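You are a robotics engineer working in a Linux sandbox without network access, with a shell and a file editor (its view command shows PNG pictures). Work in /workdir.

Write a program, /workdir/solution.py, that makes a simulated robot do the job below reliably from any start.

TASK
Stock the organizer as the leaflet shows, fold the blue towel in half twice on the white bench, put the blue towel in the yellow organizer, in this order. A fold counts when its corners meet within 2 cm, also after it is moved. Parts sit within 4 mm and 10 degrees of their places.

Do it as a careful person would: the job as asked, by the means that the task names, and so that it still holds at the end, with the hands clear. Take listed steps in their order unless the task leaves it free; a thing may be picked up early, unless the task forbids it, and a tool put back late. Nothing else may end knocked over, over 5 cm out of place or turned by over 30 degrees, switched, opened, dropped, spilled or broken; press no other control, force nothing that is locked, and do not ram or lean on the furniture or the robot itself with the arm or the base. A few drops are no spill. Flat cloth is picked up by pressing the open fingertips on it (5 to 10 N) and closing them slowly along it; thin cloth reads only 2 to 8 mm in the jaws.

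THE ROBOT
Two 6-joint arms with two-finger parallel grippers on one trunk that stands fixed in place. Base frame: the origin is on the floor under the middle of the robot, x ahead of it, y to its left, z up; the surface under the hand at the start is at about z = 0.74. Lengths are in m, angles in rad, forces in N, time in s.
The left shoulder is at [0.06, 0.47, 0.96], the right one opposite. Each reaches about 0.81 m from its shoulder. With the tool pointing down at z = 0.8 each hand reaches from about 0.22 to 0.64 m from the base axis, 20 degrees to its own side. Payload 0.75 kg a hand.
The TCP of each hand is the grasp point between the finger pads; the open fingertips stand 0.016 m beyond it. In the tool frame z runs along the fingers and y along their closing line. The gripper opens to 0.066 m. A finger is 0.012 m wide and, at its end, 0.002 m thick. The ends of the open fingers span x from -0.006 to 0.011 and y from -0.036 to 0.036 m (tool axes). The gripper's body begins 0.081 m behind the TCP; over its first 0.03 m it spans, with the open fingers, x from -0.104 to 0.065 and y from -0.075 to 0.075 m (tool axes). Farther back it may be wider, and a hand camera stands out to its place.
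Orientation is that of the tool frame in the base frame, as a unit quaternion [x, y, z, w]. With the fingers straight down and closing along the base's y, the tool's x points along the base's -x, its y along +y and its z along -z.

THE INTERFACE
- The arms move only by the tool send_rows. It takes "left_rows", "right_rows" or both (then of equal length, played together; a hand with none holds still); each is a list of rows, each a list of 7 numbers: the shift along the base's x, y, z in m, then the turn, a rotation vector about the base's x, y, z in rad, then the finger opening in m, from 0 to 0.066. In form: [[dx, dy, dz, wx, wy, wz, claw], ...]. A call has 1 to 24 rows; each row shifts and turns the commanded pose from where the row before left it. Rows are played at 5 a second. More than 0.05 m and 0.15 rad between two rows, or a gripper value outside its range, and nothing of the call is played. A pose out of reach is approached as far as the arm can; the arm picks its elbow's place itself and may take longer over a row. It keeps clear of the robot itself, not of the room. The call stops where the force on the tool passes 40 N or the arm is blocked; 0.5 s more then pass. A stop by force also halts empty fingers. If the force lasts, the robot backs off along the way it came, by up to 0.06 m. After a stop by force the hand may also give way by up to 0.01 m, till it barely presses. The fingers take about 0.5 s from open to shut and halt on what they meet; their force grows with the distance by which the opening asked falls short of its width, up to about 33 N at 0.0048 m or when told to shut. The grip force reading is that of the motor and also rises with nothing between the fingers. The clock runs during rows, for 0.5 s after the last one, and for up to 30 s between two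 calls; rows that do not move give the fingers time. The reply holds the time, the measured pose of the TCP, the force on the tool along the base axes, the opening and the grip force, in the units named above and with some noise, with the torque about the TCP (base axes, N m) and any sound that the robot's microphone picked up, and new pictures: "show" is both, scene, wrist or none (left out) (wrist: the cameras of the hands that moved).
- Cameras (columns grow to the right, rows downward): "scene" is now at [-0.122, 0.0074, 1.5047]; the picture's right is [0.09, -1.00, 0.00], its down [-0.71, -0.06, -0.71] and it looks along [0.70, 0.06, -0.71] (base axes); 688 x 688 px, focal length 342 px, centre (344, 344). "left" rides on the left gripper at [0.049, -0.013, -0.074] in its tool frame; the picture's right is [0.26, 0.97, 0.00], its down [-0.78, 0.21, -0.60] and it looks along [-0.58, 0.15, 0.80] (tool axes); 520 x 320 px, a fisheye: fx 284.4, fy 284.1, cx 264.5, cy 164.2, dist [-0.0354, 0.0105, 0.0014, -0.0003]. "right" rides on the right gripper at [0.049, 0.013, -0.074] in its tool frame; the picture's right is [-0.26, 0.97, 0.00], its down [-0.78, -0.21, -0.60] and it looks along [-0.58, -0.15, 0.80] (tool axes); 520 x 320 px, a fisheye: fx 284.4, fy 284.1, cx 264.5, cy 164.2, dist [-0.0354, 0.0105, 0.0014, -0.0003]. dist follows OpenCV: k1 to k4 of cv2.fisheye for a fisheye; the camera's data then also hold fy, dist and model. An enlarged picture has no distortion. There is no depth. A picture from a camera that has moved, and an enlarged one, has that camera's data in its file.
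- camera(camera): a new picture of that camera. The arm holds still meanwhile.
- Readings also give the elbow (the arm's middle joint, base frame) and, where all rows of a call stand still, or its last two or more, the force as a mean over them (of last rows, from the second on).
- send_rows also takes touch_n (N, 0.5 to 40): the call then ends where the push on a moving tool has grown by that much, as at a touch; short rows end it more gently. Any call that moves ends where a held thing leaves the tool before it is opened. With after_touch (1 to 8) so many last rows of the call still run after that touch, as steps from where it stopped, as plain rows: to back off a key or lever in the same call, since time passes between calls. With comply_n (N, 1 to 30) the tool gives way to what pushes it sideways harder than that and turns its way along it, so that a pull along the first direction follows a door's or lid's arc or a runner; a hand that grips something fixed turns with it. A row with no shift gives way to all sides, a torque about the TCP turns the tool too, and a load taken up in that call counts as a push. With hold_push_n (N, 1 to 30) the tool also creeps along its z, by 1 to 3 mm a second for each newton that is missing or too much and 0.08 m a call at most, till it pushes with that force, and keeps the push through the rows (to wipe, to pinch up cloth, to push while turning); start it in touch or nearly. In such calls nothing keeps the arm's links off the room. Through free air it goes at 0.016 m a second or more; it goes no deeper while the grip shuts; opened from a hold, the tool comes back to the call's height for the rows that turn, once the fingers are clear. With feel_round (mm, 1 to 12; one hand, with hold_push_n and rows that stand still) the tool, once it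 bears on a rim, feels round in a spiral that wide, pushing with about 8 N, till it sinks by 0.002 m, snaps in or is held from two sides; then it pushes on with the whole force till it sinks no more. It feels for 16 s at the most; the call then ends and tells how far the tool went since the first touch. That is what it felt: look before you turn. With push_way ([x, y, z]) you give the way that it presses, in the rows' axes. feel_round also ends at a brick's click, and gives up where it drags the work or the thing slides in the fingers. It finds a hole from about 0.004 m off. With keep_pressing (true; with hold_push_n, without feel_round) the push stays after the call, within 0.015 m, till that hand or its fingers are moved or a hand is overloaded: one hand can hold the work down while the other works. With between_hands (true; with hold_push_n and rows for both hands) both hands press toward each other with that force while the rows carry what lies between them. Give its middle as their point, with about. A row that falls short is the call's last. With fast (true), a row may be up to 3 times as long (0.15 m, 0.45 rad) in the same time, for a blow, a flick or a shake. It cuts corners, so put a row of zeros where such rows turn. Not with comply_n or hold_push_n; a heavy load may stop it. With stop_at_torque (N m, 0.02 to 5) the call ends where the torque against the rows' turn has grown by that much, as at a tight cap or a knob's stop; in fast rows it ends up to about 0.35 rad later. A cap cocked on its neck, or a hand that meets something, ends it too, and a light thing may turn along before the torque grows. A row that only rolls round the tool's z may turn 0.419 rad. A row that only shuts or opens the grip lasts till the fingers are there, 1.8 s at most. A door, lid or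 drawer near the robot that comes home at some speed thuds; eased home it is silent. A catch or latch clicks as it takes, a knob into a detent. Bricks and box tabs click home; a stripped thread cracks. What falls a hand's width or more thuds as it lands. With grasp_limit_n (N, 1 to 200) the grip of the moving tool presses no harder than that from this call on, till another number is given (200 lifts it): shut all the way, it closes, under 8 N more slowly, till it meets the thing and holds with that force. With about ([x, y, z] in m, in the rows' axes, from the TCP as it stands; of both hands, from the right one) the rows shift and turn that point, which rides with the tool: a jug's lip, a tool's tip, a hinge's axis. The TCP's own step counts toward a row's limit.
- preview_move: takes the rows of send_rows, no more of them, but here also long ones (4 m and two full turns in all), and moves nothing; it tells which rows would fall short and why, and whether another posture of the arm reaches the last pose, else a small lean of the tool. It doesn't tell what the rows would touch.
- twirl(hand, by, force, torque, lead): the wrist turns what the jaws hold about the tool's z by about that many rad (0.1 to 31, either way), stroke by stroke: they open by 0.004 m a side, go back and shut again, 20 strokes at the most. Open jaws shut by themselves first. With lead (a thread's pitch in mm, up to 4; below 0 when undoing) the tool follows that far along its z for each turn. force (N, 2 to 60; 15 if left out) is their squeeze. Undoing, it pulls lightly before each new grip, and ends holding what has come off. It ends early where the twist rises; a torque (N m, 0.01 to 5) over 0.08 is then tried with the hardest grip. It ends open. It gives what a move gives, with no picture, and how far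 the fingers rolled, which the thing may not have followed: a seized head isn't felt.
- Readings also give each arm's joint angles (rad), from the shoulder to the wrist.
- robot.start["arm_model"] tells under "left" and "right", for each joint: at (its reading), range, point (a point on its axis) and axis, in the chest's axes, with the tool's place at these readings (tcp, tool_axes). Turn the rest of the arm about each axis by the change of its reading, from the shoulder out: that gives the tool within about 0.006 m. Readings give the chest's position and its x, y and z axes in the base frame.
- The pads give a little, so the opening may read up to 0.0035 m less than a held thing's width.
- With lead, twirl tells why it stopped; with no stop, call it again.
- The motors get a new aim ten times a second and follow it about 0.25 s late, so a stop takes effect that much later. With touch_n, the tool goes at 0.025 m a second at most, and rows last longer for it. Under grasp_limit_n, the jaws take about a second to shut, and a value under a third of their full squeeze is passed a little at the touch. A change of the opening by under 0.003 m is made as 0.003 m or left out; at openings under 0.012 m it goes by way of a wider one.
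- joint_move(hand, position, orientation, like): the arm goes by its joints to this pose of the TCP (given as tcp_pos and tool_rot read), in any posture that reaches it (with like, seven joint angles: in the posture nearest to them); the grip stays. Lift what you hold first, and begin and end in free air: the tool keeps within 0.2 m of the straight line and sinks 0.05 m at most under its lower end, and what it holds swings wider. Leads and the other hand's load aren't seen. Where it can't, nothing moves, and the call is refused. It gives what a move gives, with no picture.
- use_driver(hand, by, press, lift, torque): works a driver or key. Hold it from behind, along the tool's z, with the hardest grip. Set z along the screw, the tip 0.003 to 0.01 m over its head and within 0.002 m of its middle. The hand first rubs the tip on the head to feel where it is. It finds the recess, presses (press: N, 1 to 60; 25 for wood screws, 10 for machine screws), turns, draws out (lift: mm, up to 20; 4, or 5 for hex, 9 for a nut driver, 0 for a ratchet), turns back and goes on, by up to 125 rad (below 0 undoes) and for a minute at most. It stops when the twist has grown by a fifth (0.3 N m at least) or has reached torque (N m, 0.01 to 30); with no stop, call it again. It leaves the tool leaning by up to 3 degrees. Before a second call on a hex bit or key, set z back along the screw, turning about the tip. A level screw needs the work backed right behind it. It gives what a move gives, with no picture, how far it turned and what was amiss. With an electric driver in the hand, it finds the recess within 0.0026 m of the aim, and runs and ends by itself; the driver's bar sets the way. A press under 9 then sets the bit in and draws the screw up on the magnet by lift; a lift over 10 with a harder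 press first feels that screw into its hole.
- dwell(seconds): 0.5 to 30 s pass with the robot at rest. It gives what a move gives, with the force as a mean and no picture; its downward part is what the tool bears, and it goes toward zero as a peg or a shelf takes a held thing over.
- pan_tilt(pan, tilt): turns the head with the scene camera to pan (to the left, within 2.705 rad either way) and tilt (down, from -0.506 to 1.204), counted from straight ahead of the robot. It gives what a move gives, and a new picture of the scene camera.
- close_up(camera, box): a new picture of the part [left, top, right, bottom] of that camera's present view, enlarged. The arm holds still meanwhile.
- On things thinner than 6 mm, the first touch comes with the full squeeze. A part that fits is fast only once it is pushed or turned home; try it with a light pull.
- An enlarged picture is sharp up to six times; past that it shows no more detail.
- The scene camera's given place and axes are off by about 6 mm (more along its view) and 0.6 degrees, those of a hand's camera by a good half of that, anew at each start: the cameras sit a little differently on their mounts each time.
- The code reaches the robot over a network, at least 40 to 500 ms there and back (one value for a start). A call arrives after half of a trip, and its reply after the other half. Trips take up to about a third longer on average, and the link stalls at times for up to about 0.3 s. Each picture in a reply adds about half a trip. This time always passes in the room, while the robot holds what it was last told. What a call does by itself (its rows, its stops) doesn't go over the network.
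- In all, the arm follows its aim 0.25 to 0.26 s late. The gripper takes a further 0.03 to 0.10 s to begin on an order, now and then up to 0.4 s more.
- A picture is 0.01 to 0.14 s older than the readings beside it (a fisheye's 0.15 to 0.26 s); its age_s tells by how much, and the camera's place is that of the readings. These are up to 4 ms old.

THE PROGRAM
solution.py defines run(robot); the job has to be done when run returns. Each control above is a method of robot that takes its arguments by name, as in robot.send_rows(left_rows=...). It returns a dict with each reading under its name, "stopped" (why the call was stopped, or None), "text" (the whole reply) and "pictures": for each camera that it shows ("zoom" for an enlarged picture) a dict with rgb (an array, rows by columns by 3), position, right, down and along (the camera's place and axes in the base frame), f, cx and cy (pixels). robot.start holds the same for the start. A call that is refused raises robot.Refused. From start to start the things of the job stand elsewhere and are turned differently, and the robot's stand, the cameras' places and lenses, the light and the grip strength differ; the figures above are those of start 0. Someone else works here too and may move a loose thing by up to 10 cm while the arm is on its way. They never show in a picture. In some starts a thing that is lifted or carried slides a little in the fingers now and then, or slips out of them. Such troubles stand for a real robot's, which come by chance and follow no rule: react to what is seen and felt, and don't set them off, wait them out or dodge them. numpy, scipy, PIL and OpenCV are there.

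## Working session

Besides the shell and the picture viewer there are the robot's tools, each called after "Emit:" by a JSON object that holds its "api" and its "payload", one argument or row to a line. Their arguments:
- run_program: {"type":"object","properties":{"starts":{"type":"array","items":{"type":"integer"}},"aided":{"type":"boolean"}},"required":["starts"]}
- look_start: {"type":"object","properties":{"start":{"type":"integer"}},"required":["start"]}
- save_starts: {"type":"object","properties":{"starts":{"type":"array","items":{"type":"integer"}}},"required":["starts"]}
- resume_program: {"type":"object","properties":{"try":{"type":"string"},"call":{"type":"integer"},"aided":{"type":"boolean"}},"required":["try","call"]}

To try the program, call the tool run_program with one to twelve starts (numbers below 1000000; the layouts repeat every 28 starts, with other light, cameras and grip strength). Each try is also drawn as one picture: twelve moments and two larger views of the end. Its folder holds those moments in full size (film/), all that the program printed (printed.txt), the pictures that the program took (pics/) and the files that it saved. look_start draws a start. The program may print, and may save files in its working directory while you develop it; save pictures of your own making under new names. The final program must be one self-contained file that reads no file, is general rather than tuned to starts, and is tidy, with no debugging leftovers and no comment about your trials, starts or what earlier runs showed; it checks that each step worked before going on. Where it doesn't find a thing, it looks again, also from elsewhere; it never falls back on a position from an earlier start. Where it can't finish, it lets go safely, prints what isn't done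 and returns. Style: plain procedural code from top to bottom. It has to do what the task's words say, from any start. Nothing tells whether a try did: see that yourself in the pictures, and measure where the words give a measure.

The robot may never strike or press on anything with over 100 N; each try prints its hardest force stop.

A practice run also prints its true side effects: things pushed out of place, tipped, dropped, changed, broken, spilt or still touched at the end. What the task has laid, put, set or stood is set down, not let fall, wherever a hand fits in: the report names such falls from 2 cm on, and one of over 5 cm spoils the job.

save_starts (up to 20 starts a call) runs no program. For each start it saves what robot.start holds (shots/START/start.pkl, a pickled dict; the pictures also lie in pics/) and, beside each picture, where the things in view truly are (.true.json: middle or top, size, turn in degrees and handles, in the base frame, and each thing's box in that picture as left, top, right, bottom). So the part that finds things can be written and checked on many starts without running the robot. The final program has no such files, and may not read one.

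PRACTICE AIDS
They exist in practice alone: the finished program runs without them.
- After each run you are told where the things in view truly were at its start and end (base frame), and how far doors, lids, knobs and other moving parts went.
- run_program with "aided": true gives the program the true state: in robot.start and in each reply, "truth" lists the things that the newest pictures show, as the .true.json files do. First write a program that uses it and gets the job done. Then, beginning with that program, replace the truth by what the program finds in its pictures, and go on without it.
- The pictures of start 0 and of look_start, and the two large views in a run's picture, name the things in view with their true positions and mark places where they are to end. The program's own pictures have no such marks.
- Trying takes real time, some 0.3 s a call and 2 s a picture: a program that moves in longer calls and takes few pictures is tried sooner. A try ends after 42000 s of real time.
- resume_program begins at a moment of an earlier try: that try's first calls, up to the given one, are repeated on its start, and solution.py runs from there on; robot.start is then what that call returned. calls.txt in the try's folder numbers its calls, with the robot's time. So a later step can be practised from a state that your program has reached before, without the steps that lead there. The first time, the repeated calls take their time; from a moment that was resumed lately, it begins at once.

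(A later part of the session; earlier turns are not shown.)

Emit:
{"api": "run_program", "payload": {
  "starts": [5,6,10,14,16,18,19,20,22,23,25,27],
  "aided": true
}}

```text
start 5: the program ran to its end; ended at 1259 s after 734 calls; force stops 2, the hardest at 50 N; side effects: shop towel is still touched; picture: runs/125_start5/film.png
truly, at the start (base frame, m): yellow organizer middle [0.485, 0.12, 0.755], turned -87.0 degrees; brass pipe nipple middle [0.593, -0.073, 0.759], turned 70.0 degrees; brass pipe nipple middle [0.359, -0.244, 0.765], turned 86.0 degrees; brass pipe nipple middle [0.37, -0.148, 0.772], turned -150.0 degrees; brass pipe nipple middle [0.32, -0.045, 0.778], turned 89.0 degrees; brass pipe nipple middle [0.415, -0.241, 0.784], turned -114.0 degrees; brass pipe nipple middle [0.539, -0.17, 0.791], turned -79.0 degrees; black pipe nipple middle [0.427, -0.128, 0.759], turned 21.0 degrees; black pipe nipple middle [0.339, -0.385, 0.765], turned 126.0 degrees; black pipe nipple middle [0.516, -0.239, 0.772], turned 152.0 degrees; black pipe nipple middle [0.311, -0.286, 0.778], turned 128.0 degrees; black pipe nipple middle [0.385, -0.325, 0.784], turned -179.0 degrees; black pipe nipple middle [0.324, -0.094, 0.791], turned 130.0 degrees; blue towel middle [0.5, 0.449, 0.759], its own corners [[0.463, 0.455, 0.741], [0.405, 0.389, 0.772], [0.457, 0.411, 0.767], [0.614, 0.537, 0.741]], 29% lying open; white bench top [0.595, 0.215, 0.74], turned -90.0 degrees; yellow organizer top [0.54, 0.123, 0.744], turned -87.0 degrees
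truly, at the end (base frame, m): yellow organizer middle [0.504, -0.226, 0.755], turned -87.0 degrees; brass pipe nipple middle [0.404, -0.021, 0.751], turned -170.0 degrees; black pipe nipple middle [0.318, -0.104, 0.791], turned 117.0 degrees; blue towel middle [0.354, 0.204, 0.755], its own corners [[0.393, 0.042, 0.741], [0.429, 0.21, 0.743], [0.359, 0.39, 0.824], [0.257, 0.187, 0.75]], 35% lying open; white bench top [0.595, 0.215, 0.74], turned -90.0 degrees; yellow organizer top [0.559, -0.223, 0.744], turned -87.0 degrees; leaflet middle [0.786, 0.038, 0.873], turned -85.0 degrees

start 6: the program ran to its end; ended at 1261 s after 616 calls; force stops 0; side effects: shop towel is still touched; picture: runs/125_start6/film.png
truly, at the start (base frame, m): yellow organizer middle [0.545, 0.011, 0.755], turned 4.0 degrees; brass pipe nipple middle [0.48, -0.306, 0.759], turned -107.0 degrees; brass pipe nipple middle [0.571, -0.476, 0.765], turned 33.0 degrees; brass pipe nipple middle [0.42, -0.244, 0.772], turned 158.0 degrees; brass pipe nipple middle [0.664, -0.391, 0.778], turned -115.0 degrees; brass pipe nipple middle [0.544, -0.302, 0.784], turned -59.0 degrees; brass pipe nipple middle [0.573, -0.247, 0.791], turned -77.0 degrees; black pipe nipple middle [0.694, -0.209, 0.759], turned 169.0 degrees; black pipe nipple middle [0.39, -0.454, 0.765], turned 31.0 degrees; black pipe nipple middle [0.612, -0.393, 0.772], turned -93.0 degrees; black pipe nipple middle [0.657, -0.459, 0.778], turned -100.0 degrees; black pipe nipple middle [0.497, -0.37, 0.784], turned 50.0 degrees; black pipe nipple middle [0.487, -0.462, 0.791], turned -159.0 degrees; blue towel middle [0.6, 0.361, 0.758], its own corners [[0.577, 0.347, 0.741], [0.552,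 0.28, 0.76], [0.653, 0.236, 0.741], [0.686, 0.464, 0.741]], 31% lying open; white bench top [0.695, 0.115, 0.74], turned -90.0 degrees; yellow organizer top [0.541, 0.066, 0.744], turned 4.0 degrees
truly, at the end (base frame, m): yellow organizer middle [0.565, -0.219, 0.755], turned 11.0 degrees; brass pipe nipple middle [0.488, -0.413, 0.759], turned -113.0 degrees; brass pipe nipple middle [0.664, -0.391, 0.778], turned -115.0 degrees; brass pipe nipple middle [0.593, -0.393, 0.791], turned -87.0 degrees; black pipe nipple middle [0.722, -0.37, 0.759], turned 160.0 degrees; black pipe nipple middle [0.616, -0.399, 0.772], turned -87.0 degrees; black pipe nipple middle [0.657, -0.459, 0.778], turned -100.0 degrees; black pipe nipple middle [0.511, -0.411, 0.784], turned 67.0 degrees; black pipe nipple middle [0.487, -0.462, 0.791], turned -159.0 degrees; blue towel middle [0.536, 0.165, 0.743], its own corners [[0.701, 0.3, 0.741], [0.653, 0.017, 0.753], [0.371, 0.031, 0.743], [0.407, 0.326, 0.741]], 90% lying open; white bench top [0.695, 0.115, 0.74], turned -90.0 degrees; leaflet middle [0.871, -0.233, 0.873], turned -104.0 degrees

start 10: the program ran to its end; ended at 1260 s after 702 calls; force stops 1, the hardest at 40 N; side effects: shop towel is still touched; picture: runs/125_start10/film.png
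truly, at the start (base frame, m): yellow organizer middle [0.44, -0.026, 0.755], turned -84.0 degrees; brass pipe nipple middle [0.44, -0.482, 0.759], turned 38.0 degrees; brass pipe nipple middle [0.569, -0.312, 0.765], turned 140.0 degrees; brass pipe nipple middle [0.574, -0.237, 0.772], turned 86.0 degrees; brass pipe nipple middle [0.536, -0.443, 0.778], turned 119.0 degrees; brass pipe nipple middle [0.496, -0.305, 0.784], turned -85.0 degrees; brass pipe nipple middle [0.441, -0.213, 0.791], turned -102.0 degrees; black pipe nipple middle [0.293, -0.477, 0.759], turned -5.0 degrees; black pipe nipple middle [0.595, -0.425, 0.765], turned -153.0 degrees; black pipe nipple middle [0.392, -0.412, 0.772], turned 105.0 degrees; black pipe nipple middle [0.354, -0.329, 0.778], turned 24.0 degrees; black pipe nipple middle [0.409, -0.351, 0.784], turned 13.0 degrees; black pipe nipple middle [0.344, -0.262, 0.791], turned -128.0 degrees; blue towel middle [0.474, 0.38, 0.754], its own corners [[0.445, 0.372, 0.741], [0.426, 0.294, 0.767], [0.51, 0.254, 0.741], [0.56, 0.515, 0.741]], 37% lying open; white bench top [0.595, 0.115, 0.74], turned -90.0 degrees; yellow organizer top [0.494, -0.021, 0.744], turned -84.0 degrees
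truly, at the end (base frame, m): yellow organizer middle [0.455, -0.224, 0.755], turned -88.0 degrees; brass pipe nipple middle [0.44, -0.482, 0.759], turned 38.0 degrees; brass pipe nipple middle [0.563, -0.358, 0.765], turned 126.0 degrees; brass pipe nipple middle [0.584, -0.358, 0.772], turned 87.0 degrees; brass pipe nipple middle [0.536, -0.443, 0.778], turned 119.0 degrees; brass pipe nipple middle [0.498, -0.36, 0.784], turned -79.0 degrees; brass pipe nipple middle [0.449, -0.362, 0.791], turned -99.0 degrees; black pipe nipple middle [0.293, -0.477, 0.759], turned -5.0 degrees; black pipe nipple middle [0.595, -0.425, 0.765], turned -153.0 degrees; black pipe nipple middle [0.392, -0.412, 0.772], turned 105.0 degrees; black pipe nipple middle [0.366, -0.368, 0.778], turned 53.0 degrees; black pipe nipple middle [0.41, -0.366, 0.784], turned 14.0 degrees; black pipe nipple middle [0.34, -0.369, 0.791], turned -121.0 degrees; blue towel middle [0.387, 0.343, 0.757], its own corners [[0.412, 0.389, 0.744], [0.39, 0.431, 0.752], [0.401, 0.416, 0.741], [0.416, 0.4, 0.743]], 20% lying open; white bench top [0.595, 0.115, 0.74], turned -90.0 degrees; hose cap middle [0.31, -0.78, 0.748], turned -90.0 degrees

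start 14: the program ran to its end; ended at 1263 s after 718 calls; force stops 1, the hardest at 40 N; side effects: shop towel is still touched; picture: runs/125_start14/film.png
truly, at the start (base frame, m): yellow organizer middle [0.481, 0.057, 0.755], turned -81.0 degrees; brass pipe nipple middle [0.318, -0.249, 0.759], turned 29.0 degrees; brass pipe nipple middle [0.301, -0.39, 0.765], turned -79.0 degrees; brass pipe nipple middle [0.294, -0.321, 0.772], turned 82.0 degrees; brass pipe nipple middle [0.584, -0.285, 0.778], turned -111.0 degrees; brass pipe nipple middle [0.443, -0.391, 0.784], turned -116.0 degrees; brass pipe nipple middle [0.448, -0.27, 0.791], turned -86.0 degrees; black pipe nipple middle [0.642, -0.237, 0.759], turned 170.0 degrees; black pipe nipple middle [0.472, -0.494, 0.765], turned 173.0 degrees; black pipe nipple middle [0.311, -0.143, 0.772], turned -80.0 degrees; black pipe nipple middle [0.479, -0.339, 0.778], turned -96.0 degrees; black pipe nipple middle [0.643, -0.291, 0.784], turned 149.0 degrees; black pipe nipple middle [0.324, -0.452, 0.791], turned 165.0 degrees; blue towel middle [0.457, 0.354, 0.755], its own corners [[0.425, 0.33, 0.741], [0.415, 0.256, 0.762], [0.438, 0.289, 0.751], [0.549, 0.476, 0.741]], 32% lying open; white bench top [0.595, 0.115, 0.74], turned -90.0 degrees; yellow organizer top [0.535, 0.065, 0.744], turned -81.0 degrees
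truly, at the end (base frame, m): yellow organizer middle [0.524, -0.224, 0.755], turned -84.0 degrees; black pipe nipple middle [0.311, -0.143, 0.772], turned -80.0 degrees; blue towel middle [0.388, 0.28, 0.762], its own corners [[0.397, 0.164, 0.742], [0.368, 0.304, 0.741], [0.344, 0.428, 0.81], [0.386, 0.179, 0.774]], 24% lying open; white bench top [0.595, 0.115, 0.74], turned -90.0 degrees

start 16: the program ran to its end; ended at 1263 s after 728 calls; force stops 0; side effects: none; picture: runs/125_start16/film.png
truly, at the start (base frame, m): yellow organizer middle [0.472, -0.039, 0.755], turned -99.0 degrees; brass pipe nipple middle [0.404, -0.455, 0.759], turned -66.0 degrees; brass pipe nipple middle [0.362, -0.373, 0.765], turned -37.0 degrees; brass pipe nipple middle [0.59, -0.23, 0.772], turned -61.0 degrees; brass pipe nipple middle [0.308, -0.487, 0.778], turned -114.0 degrees; brass pipe nipple middle [0.642, -0.365, 0.784], turned -71.0 degrees; brass pipe nipple middle [0.465, -0.274, 0.791], turned -105.0 degrees; black pipe nipple middle [0.556, -0.338, 0.759], turned -79.0 degrees; black pipe nipple middle [0.725, -0.43, 0.765], turned 18.0 degrees; black pipe nipple middle [0.464, -0.343, 0.772], turned 131.0 degrees; black pipe nipple middle [0.572, -0.293, 0.778], turned -89.0 degrees; black pipe nipple middle [0.387, -0.249, 0.784], turned 20.0 degrees; black pipe nipple middle [0.615, -0.485, 0.791], turned 90.0 degrees; blue towel middle [0.504, 0.294, 0.758], its own corners [[0.478, 0.269, 0.741], [0.473, 0.203, 0.769], [0.556, 0.189, 0.779], [0.536, 0.41, 0.741]], 29% lying open; white bench top [0.595, 0.115, 0.74], turned -90.0 degrees; yellow organizer top [0.527, -0.047, 0.744], turned -99.0 degrees
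truly, at the end (base frame, m): yellow organizer middle [0.47, -0.227, 0.755], turned -87.0 degrees; brass pipe nipple middle [0.404, -0.455, 0.759], turned -66.0 degrees; brass pipe nipple middle [0.603, -0.359, 0.772], turned -76.0 degrees; brass pipe nipple middle [0.308, -0.487, 0.778], turned -114.0 degrees; brass pipe nipple middle [0.642, -0.365, 0.784], turned -71.0 degrees; brass pipe nipple middle [0.478, -0.365, 0.791], turned -121.0 degrees; black pipe nipple middle [0.553, -0.364, 0.759], turned -89.0 degrees; black pipe nipple middle [0.725, -0.43, 0.765], turned 18.0 degrees; black pipe nipple middle [0.457, -0.377, 0.772], turned 117.0 degrees; black pipe nipple middle [0.58, -0.363, 0.778], turned -118.0 degrees; black pipe nipple middle [0.393, -0.373, 0.784], turned 6.0 degrees; black pipe nipple middle [0.615, -0.485, 0.791], turned 90.0 degrees; blue towel middle [0.374, 0.155, 0.742], its own corners [[0.296, 0.305, 0.741], [0.297, 0.013, 0.741], [0.296, 0.005, 0.743], [0.292, 0.297, 0.742]], 51% lying open; yellow organizer top [0.525, -0.224, 0.744], turned -87.0 degrees; leaflet middle [0.8, -0.062, 0.873], turned -90.0 degrees

start 18: the program ran to its end; ended at 1262 s after 724 calls; force stops 1, the hardest at 40 N; side effects: shop towel is still touched; picture: runs/125_start18/film.png
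truly, at the start (base frame, m): yellow organizer middle [0.473, -0.006, 0.755], turned -77.0 degrees; brass pipe nipple middle [0.425, -0.471, 0.759], turned -41.0 degrees; brass pipe nipple middle [0.305, -0.456, 0.765], turned -99.0 degrees; brass pipe nipple middle [0.327, -0.288, 0.772], turned -2.0 degrees; brass pipe nipple middle [0.551, -0.246, 0.778], turned -103.0 degrees; brass pipe nipple middle [0.59, -0.306, 0.784], turned -84.0 degrees; brass pipe nipple middle [0.398, -0.295, 0.791], turned -104.0 degrees; black pipe nipple middle [0.475, -0.267, 0.759], turned 63.0 degrees; black pipe nipple middle [0.347, -0.334, 0.765], turned -50.0 degrees; black pipe nipple middle [0.344, -0.236, 0.772], turned 11.0 degrees; black pipe nipple middle [0.541, -0.339, 0.778], turned 36.0 degrees; black pipe nipple middle [0.356, -0.396, 0.784], turned 77.0 degrees; black pipe nipple middle [0.694, -0.411, 0.791], turned 104.0 degrees; blue towel middle [0.487, 0.256, 0.759], its own corners [[0.459, 0.253, 0.741], [0.426, 0.177, 0.766], [0.44, 0.199, 0.778], [0.569, 0.379, 0.741]], 27% lying open; white bench top [0.595, 0.115, 0.74], turned -90.0 degrees; yellow organizer top [0.526, 0.006, 0.744], turned -77.0 degrees
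truly, at the end (base frame, m): yellow organizer middle [0.504, -0.252, 0.755], turned -81.0 degrees; black pipe nipple middle [0.694, -0.411, 0.791], turned 104.0 degrees; blue towel middle [0.458, 0.167, 0.743], its own corners [[0.273, 0.054, 0.741], [0.331, 0.34, 0.745], [0.565, 0.285, 0.763], [0.574, 0.017, 0.754]], 86% lying open; white bench top [0.595, 0.115, 0.74], turned -90.0 degrees; leaflet middle [0.789, -0.107, 0.873], turned -89.0 degrees

start 19: the program ran to its end; ended at 1264 s after 682 calls; force stops 1, the hardest at 40 N; side effects: shop towel is still touched; picture: runs/125_start19/film.png
truly, at the start (base frame, m): yellow organizer middle [0.466, -0.025, 0.755], turned -69.0 degrees; brass pipe nipple middle [0.405, -0.323, 0.759], turned 126.0 degrees; brass pipe nipple middle [0.639, -0.422, 0.765], turned -168.0 degrees; brass pipe nipple middle [0.544, -0.369, 0.772], turned -47.0 degrees; brass pipe nipple middle [0.592, -0.33, 0.778], turned -37.0 degrees; brass pipe nipple middle [0.65, -0.275, 0.784], turned -105.0 degrees; brass pipe nipple middle [0.559, -0.272, 0.791], turned -109.0 degrees; black pipe nipple middle [0.481, -0.321, 0.759], turned -106.0 degrees; black pipe nipple middle [0.314, -0.308, 0.765], turned 71.0 degrees; black pipe nipple middle [0.475, -0.259, 0.772], turned -101.0 degrees; black pipe nipple middle [0.423, -0.443, 0.778], turned -174.0 degrees; black pipe nipple middle [0.283, -0.362, 0.784], turned 152.0 degrees; black pipe nipple middle [0.458, -0.395, 0.791], turned -93.0 degrees; blue towel middle [0.461, 0.38, 0.754], its own corners [[0.424, 0.381, 0.741], [0.399, 0.301, 0.763], [0.479, 0.252, 0.741], [0.554, 0.499, 0.741]], 36% lying open; white bench top [0.595, 0.115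, 0.74], turned -90.0 degrees; yellow organizer top [0.518, -0.005, 0.744], turned -69.0 degrees
truly, at the end (base frame, m): yellow organizer middle [0.522, -0.233, 0.755], turned -77.0 degrees; brass pipe nipple middle [0.425, -0.399, 0.759], turned 124.0 degrees; brass pipe nipple middle [0.639, -0.422, 0.765], turned -168.0 degrees; brass pipe nipple middle [0.6, -0.357, 0.778], turned -43.0 degrees; brass pipe nipple middle [0.667, -0.341, 0.784], turned -117.0 degrees; brass pipe nipple middle [0.58, -0.362, 0.791], turned -113.0 degrees; black pipe nipple middle [0.486, -0.387, 0.759], turned -126.0 degrees; black pipe nipple middle [0.423, -0.443, 0.778], turned -174.0 degrees; black pipe nipple middle [0.283, -0.362, 0.784], turned 152.0 degrees; black pipe nipple middle [0.458, -0.395, 0.791], turned -93.0 degrees; blue towel middle [0.392, 0.096, 0.743], its own corners [[0.272, 0.183, 0.741], [0.516, 0.179, 0.744], [0.518, 0.18, 0.747], [0.281, 0.178, 0.753]], 47% lying open; white bench top [0.595, 0.115, 0.74], turned -90.0 degrees; yellow organizer top [0.576, -0.221, 0.744], turned -77.0 degrees; leaflet middle [0.799, -0.028, 0.873], turned -88.0 degrees

start 20: the program ran to its end; ended at 1261 s after 677 calls; force stops 1, the hardest at 42 N; side effects: shop towel is still touched; picture: runs/125_start20/film.png
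truly, at the start (base frame, m): yellow organizer middle [0.528, -0.062, 0.755], turned -108.0 degrees; brass pipe nipple middle [0.7, -0.284, 0.759], turned -23.0 degrees; brass pipe nipple middle [0.623, -0.521, 0.765], turned -169.0 degrees; brass pipe nipple middle [0.366, -0.451, 0.772], turned -152.0 degrees; brass pipe nipple middle [0.64, -0.463, 0.778], turned -77.0 degrees; brass pipe nipple middle [0.44, -0.47, 0.784], turned -124.0 degrees; brass pipe nipple middle [0.4, -0.306, 0.791], turned -71.0 degrees; black pipe nipple middle [0.578, -0.41, 0.759], turned -61.0 degrees; black pipe nipple middle [0.617, -0.296, 0.765], turned 142.0 degrees; black pipe nipple middle [0.423, -0.402, 0.772], turned 28.0 degrees; black pipe nipple middle [0.478, -0.412, 0.778], turned 140.0 degrees; black pipe nipple middle [0.705, -0.344, 0.784], turned -27.0 degrees; black pipe nipple middle [0.474, -0.338, 0.791], turned -88.0 degrees; blue towel middle [0.533, 0.317, 0.758], its own corners [[0.507, 0.297, 0.741], [0.494, 0.219, 0.761], [0.514, 0.234, 0.759], [0.599, 0.449, 0.741]], 29% lying open; white bench top [0.645, 0.065, 0.74], turned -90.0 degrees; yellow organizer top [0.58, -0.079, 0.744], turned -108.0 degrees
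truly, at the end (base frame, m): yellow organizer middle [0.492, -0.233, 0.755], turned -97.0 degrees; blue towel middle [0.535, -0.028, 0.793], its own corners [[0.596, -0.095, 0.774], [0.473, 0.055, 0.744], [0.483, 0.095, 0.745], [0.599, -0.08, 0.798]], 24% lying open; white bench top [0.645, 0.065, 0.74], turned -90.0 degrees; leaflet middle [0.867, -0.168, 0.873], turned -87.0 degrees

start 22: the program ran to its end; ended at 1263 s after 583 calls; force stops 2, the hardest at 46 N; side effects: shop towel is still touched; picture: runs/125_start22/film.png
truly, at the start (base frame, m): yellow organizer middle [0.457, -0.026, 0.755], turned -95.0 degrees; brass pipe nipple middle [0.712, -0.309, 0.759], turned -102.0 degrees; brass pipe nipple middle [0.316, -0.495, 0.765], turned 118.0 degrees; brass pipe nipple middle [0.35, -0.444, 0.772], turned 72.0 degrees; brass pipe nipple middle [0.456, -0.237, 0.778], turned -153.0 degrees; brass pipe nipple middle [0.492, -0.283, 0.784], turned -78.0 degrees; brass pipe nipple middle [0.574, -0.227, 0.791], turned -122.0 degrees; black pipe nipple middle [0.447, -0.407, 0.759], turned 11.0 degrees; black pipe nipple middle [0.505, -0.386, 0.765], turned -130.0 degrees; black pipe nipple middle [0.387, -0.237, 0.772], turned 162.0 degrees; black pipe nipple middle [0.296, -0.257, 0.778], turned 66.0 degrees; black pipe nipple middle [0.283, -0.201, 0.784], turned -82.0 degrees; black pipe nipple middle [0.322, -0.366, 0.791], turned 84.0 degrees; blue towel middle [0.5, 0.263, 0.756], its own corners [[0.46, 0.259, 0.741], [0.441, 0.189, 0.762], [0.537, 0.128, 0.741], [0.585, 0.398, 0.741]], 38% lying open; white bench top [0.595, 0.115, 0.74], turned -90.0 degrees; yellow organizer top [0.511, -0.031, 0.744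], turned -95.0 degrees
truly, at the end (base frame, m): yellow organizer middle [0.454, -0.216, 0.755], turned -89.0 degrees; brass pipe nipple middle [0.712, -0.309, 0.759], turned -102.0 degrees; black pipe nipple middle [0.273, -0.25, 0.784], turned -116.0 degrees; blue towel middle [0.454, 0.153, 0.742], its own corners [[0.602, 0.316, 0.749], [0.618, 0.034, 0.751], [0.308, -0.007, 0.75], [0.275, 0.273, 0.741]], 98% lying open; white bench top [0.595, 0.115, 0.74], turned -90.0 degrees; leaflet middle [0.77, -0.041, 0.873], turned -84.0 degrees

start 23: the program ran to its end; ended at 1264 s after 698 calls; force stops 1, the hardest at 40 N; side effects: shop towel is still touched; picture: runs/125_start23/film.png
truly, at the start (base frame, m): yellow organizer middle [0.513, -0.088, 0.755], turned -9.0 degrees; brass pipe nipple middle [0.446, -0.528, 0.759], turned -12.0 degrees; brass pipe nipple middle [0.487, -0.492, 0.765], turned 7.0 degrees; brass pipe nipple middle [0.614, -0.506, 0.772], turned 166.0 degrees; brass pipe nipple middle [0.395, -0.448, 0.778], turned -91.0 degrees; brass pipe nipple middle [0.507, -0.45, 0.784], turned -54.0 degrees; brass pipe nipple middle [0.435, -0.374, 0.791], turned -74.0 degrees; black pipe nipple middle [0.63, -0.369, 0.759], turned -26.0 degrees; black pipe nipple middle [0.539, -0.572, 0.765], turned 89.0 degrees; black pipe nipple middle [0.557, -0.481, 0.772], turned -109.0 degrees; black pipe nipple middle [0.474, -0.584, 0.778], turned 1.0 degrees; black pipe nipple middle [0.297, -0.368, 0.784], turned -14.0 degrees; black pipe nipple middle [0.375, -0.304, 0.791], turned -94.0 degrees; blue towel middle [0.504, 0.175, 0.758], its own corners [[0.471, 0.185, 0.741], [0.41, 0.114, 0.774], [0.471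, 0.126, 0.769], [0.606, 0.26, 0.741]], 29% lying open; white bench top [0.595, 0.015, 0.74], turned -90.0 degrees; yellow organizer top [0.522, -0.033, 0.744], turned -9.0 degrees
truly, at the end (base frame, m): yellow organizer middle [0.493, -0.275, 0.755], turned 10.0 degrees; brass pipe nipple middle [0.487, -0.492, 0.765], turned 7.0 degrees; brass pipe nipple middle [0.507, -0.451, 0.784], turned -54.0 degrees; brass pipe nipple middle [0.447, -0.462, 0.791], turned -91.0 degrees; black pipe nipple middle [0.539, -0.572, 0.765], turned 89.0 degrees; blue towel middle [0.464, 0.134, 0.743], its own corners [[0.376, -0.023, 0.746], [0.561, 0.024, 0.756], [0.59, 0.305, 0.751], [0.3, 0.274, 0.741]], 84% lying open; white bench top [0.595, 0.015, 0.74], turned -90.0 degrees; leaflet middle [0.803, -0.138, 0.873], turned -92.0 degrees

start 25: the program ran to its end; ended at 1260 s after 651 calls; force stops 2, the hardest at 40 N; side effects: shop towel is still touched; picture: runs/125_start25/film.png
truly, at the start (base frame, m): yellow organizer middle [0.53, -0.144, 0.755], turned -101.0 degrees; brass pipe nipple middle [0.334, -0.524, 0.759], turned -93.0 degrees; brass pipe nipple middle [0.743, -0.369, 0.765], turned -29.0 degrees; brass pipe nipple middle [0.417, -0.329, 0.772], turned -162.0 degrees; brass pipe nipple middle [0.426, -0.448, 0.778], turned -57.0 degrees; brass pipe nipple middle [0.587, -0.437, 0.784], turned -84.0 degrees; brass pipe nipple middle [0.547, -0.381, 0.791], turned -74.0 degrees; black pipe nipple middle [0.42, -0.533, 0.759], turned 27.0 degrees; black pipe nipple middle [0.7, -0.538, 0.765], turned 62.0 degrees; black pipe nipple middle [0.483, -0.501, 0.772], turned 161.0 degrees; black pipe nipple middle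 [0.363, -0.339, 0.778], turned 164.0 degrees; black pipe nipple middle [0.623, -0.494, 0.784], turned 89.0 degrees; black pipe nipple middle [0.651, -0.337, 0.791], turned 3.0 degrees; blue towel middle [0.576, 0.317, 0.756], its own corners [[0.542, 0.279, 0.741], [0.531, 0.22, 0.763], [0.619, 0.203, 0.741], [0.641, 0.454, 0.741]], 34% lying open; white bench top [0.645, 0.065, 0.74], turned -90.0 degrees; yellow organizer top [0.584, -0.154, 0.744], turned -101.0 degrees
truly, at the end (base frame, m): yellow organizer middle [0.527, -0.23, 0.755], turned -89.0 degrees; brass pipe nipple middle [0.334, -0.524, 0.759], turned -93.0 degrees; brass pipe nipple middle [0.419, -0.37, 0.772], turned -172.0 degrees; brass pipe nipple middle [0.426, -0.448, 0.778], turned -57.0 degrees; brass pipe nipple middle [0.587, -0.437, 0.784], turned -84.0 degrees; brass pipe nipple middle [0.547, -0.381, 0.791], turned -74.0 degrees; black pipe nipple middle [0.483, -0.501, 0.772], turned 161.0 degrees; black pipe nipple middle [0.366, -0.374, 0.778], turned 157.0 degrees; black pipe nipple middle [0.623, -0.494, 0.784], turned 89.0 degrees; blue towel middle [0.561, 0.148, 0.749], its own corners [[0.577, -0.005, 0.759], [0.516, 0.084, 0.756], [0.573, 0.363, 0.741], [0.411, 0.205, 0.745]], 43% lying open; white bench top [0.645, 0.065, 0.74], turned -90.0 degrees; yellow organizer top [0.582, -0.229, 0.744], turned -89.0 degrees; leaflet middle [0.854, -0.108, 0.873], turned -94.0 degrees

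start 27: the program ran to its end; ended at 1258 s after 705 calls; force stops 1, the hardest at 40 N; side effects: shop towel is still touched; picture: runs/125_start27/film.png
truly, at the start (base frame, m): yellow organizer middle [0.462, -0.046, 0.755], turned -78.0 degrees; brass pipe nipple middle [0.428, -0.299, 0.759], turned 23.0 degrees; brass pipe nipple middle [0.52, -0.296, 0.765], turned -28.0 degrees; brass pipe nipple middle [0.307, -0.396, 0.772], turned 42.0 degrees; brass pipe nipple middle [0.295, -0.27, 0.778], turned -43.0 degrees; brass pipe nipple middle [0.634, -0.301, 0.784], turned -77.0 degrees; brass pipe nipple middle [0.328, -0.327, 0.791], turned -72.0 degrees; black pipe nipple middle [0.512, -0.245, 0.759], turned 123.0 degrees; black pipe nipple middle [0.653, -0.475, 0.765], turned 58.0 degrees; black pipe nipple middle [0.439, -0.479, 0.772], turned -20.0 degrees; black pipe nipple middle [0.476, -0.358, 0.778], turned -25.0 degrees; black pipe nipple middle [0.579, -0.241, 0.784], turned 166.0 degrees; black pipe nipple middle [0.353, -0.252, 0.791], turned 144.0 degrees; blue towel middle [0.497, 0.365, 0.755], its own corners [[0.461, 0.36, 0.741], [0.455, 0.277, 0.768], [0.545, 0.287, 0.741], [0.574, 0.512, 0.741]], 37% lying open; white bench top [0.595, 0.115, 0.74], turned -90.0 degrees; yellow organizer top [0.516, -0.035, 0.744], turned -78.0 degrees
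truly, at the end (base frame, m): yellow organizer middle [0.489, -0.247, 0.755], turned -82.0 degrees; brass pipe nipple middle [0.644, -0.365, 0.784], turned -88.0 degrees; blue towel middle [0.565, 0.162, 0.751], its own corners [[0.587, 0.327, 0.749], [0.494, 0.085, 0.741], [0.469, 0.147, 0.75], [0.474, 0.227, 0.741]], 32% lying open; white bench top [0.595, 0.115, 0.74], turned -90.0 degrees; leaflet middle [0.787, -0.078, 0.873], turned -97.0 degrees
```

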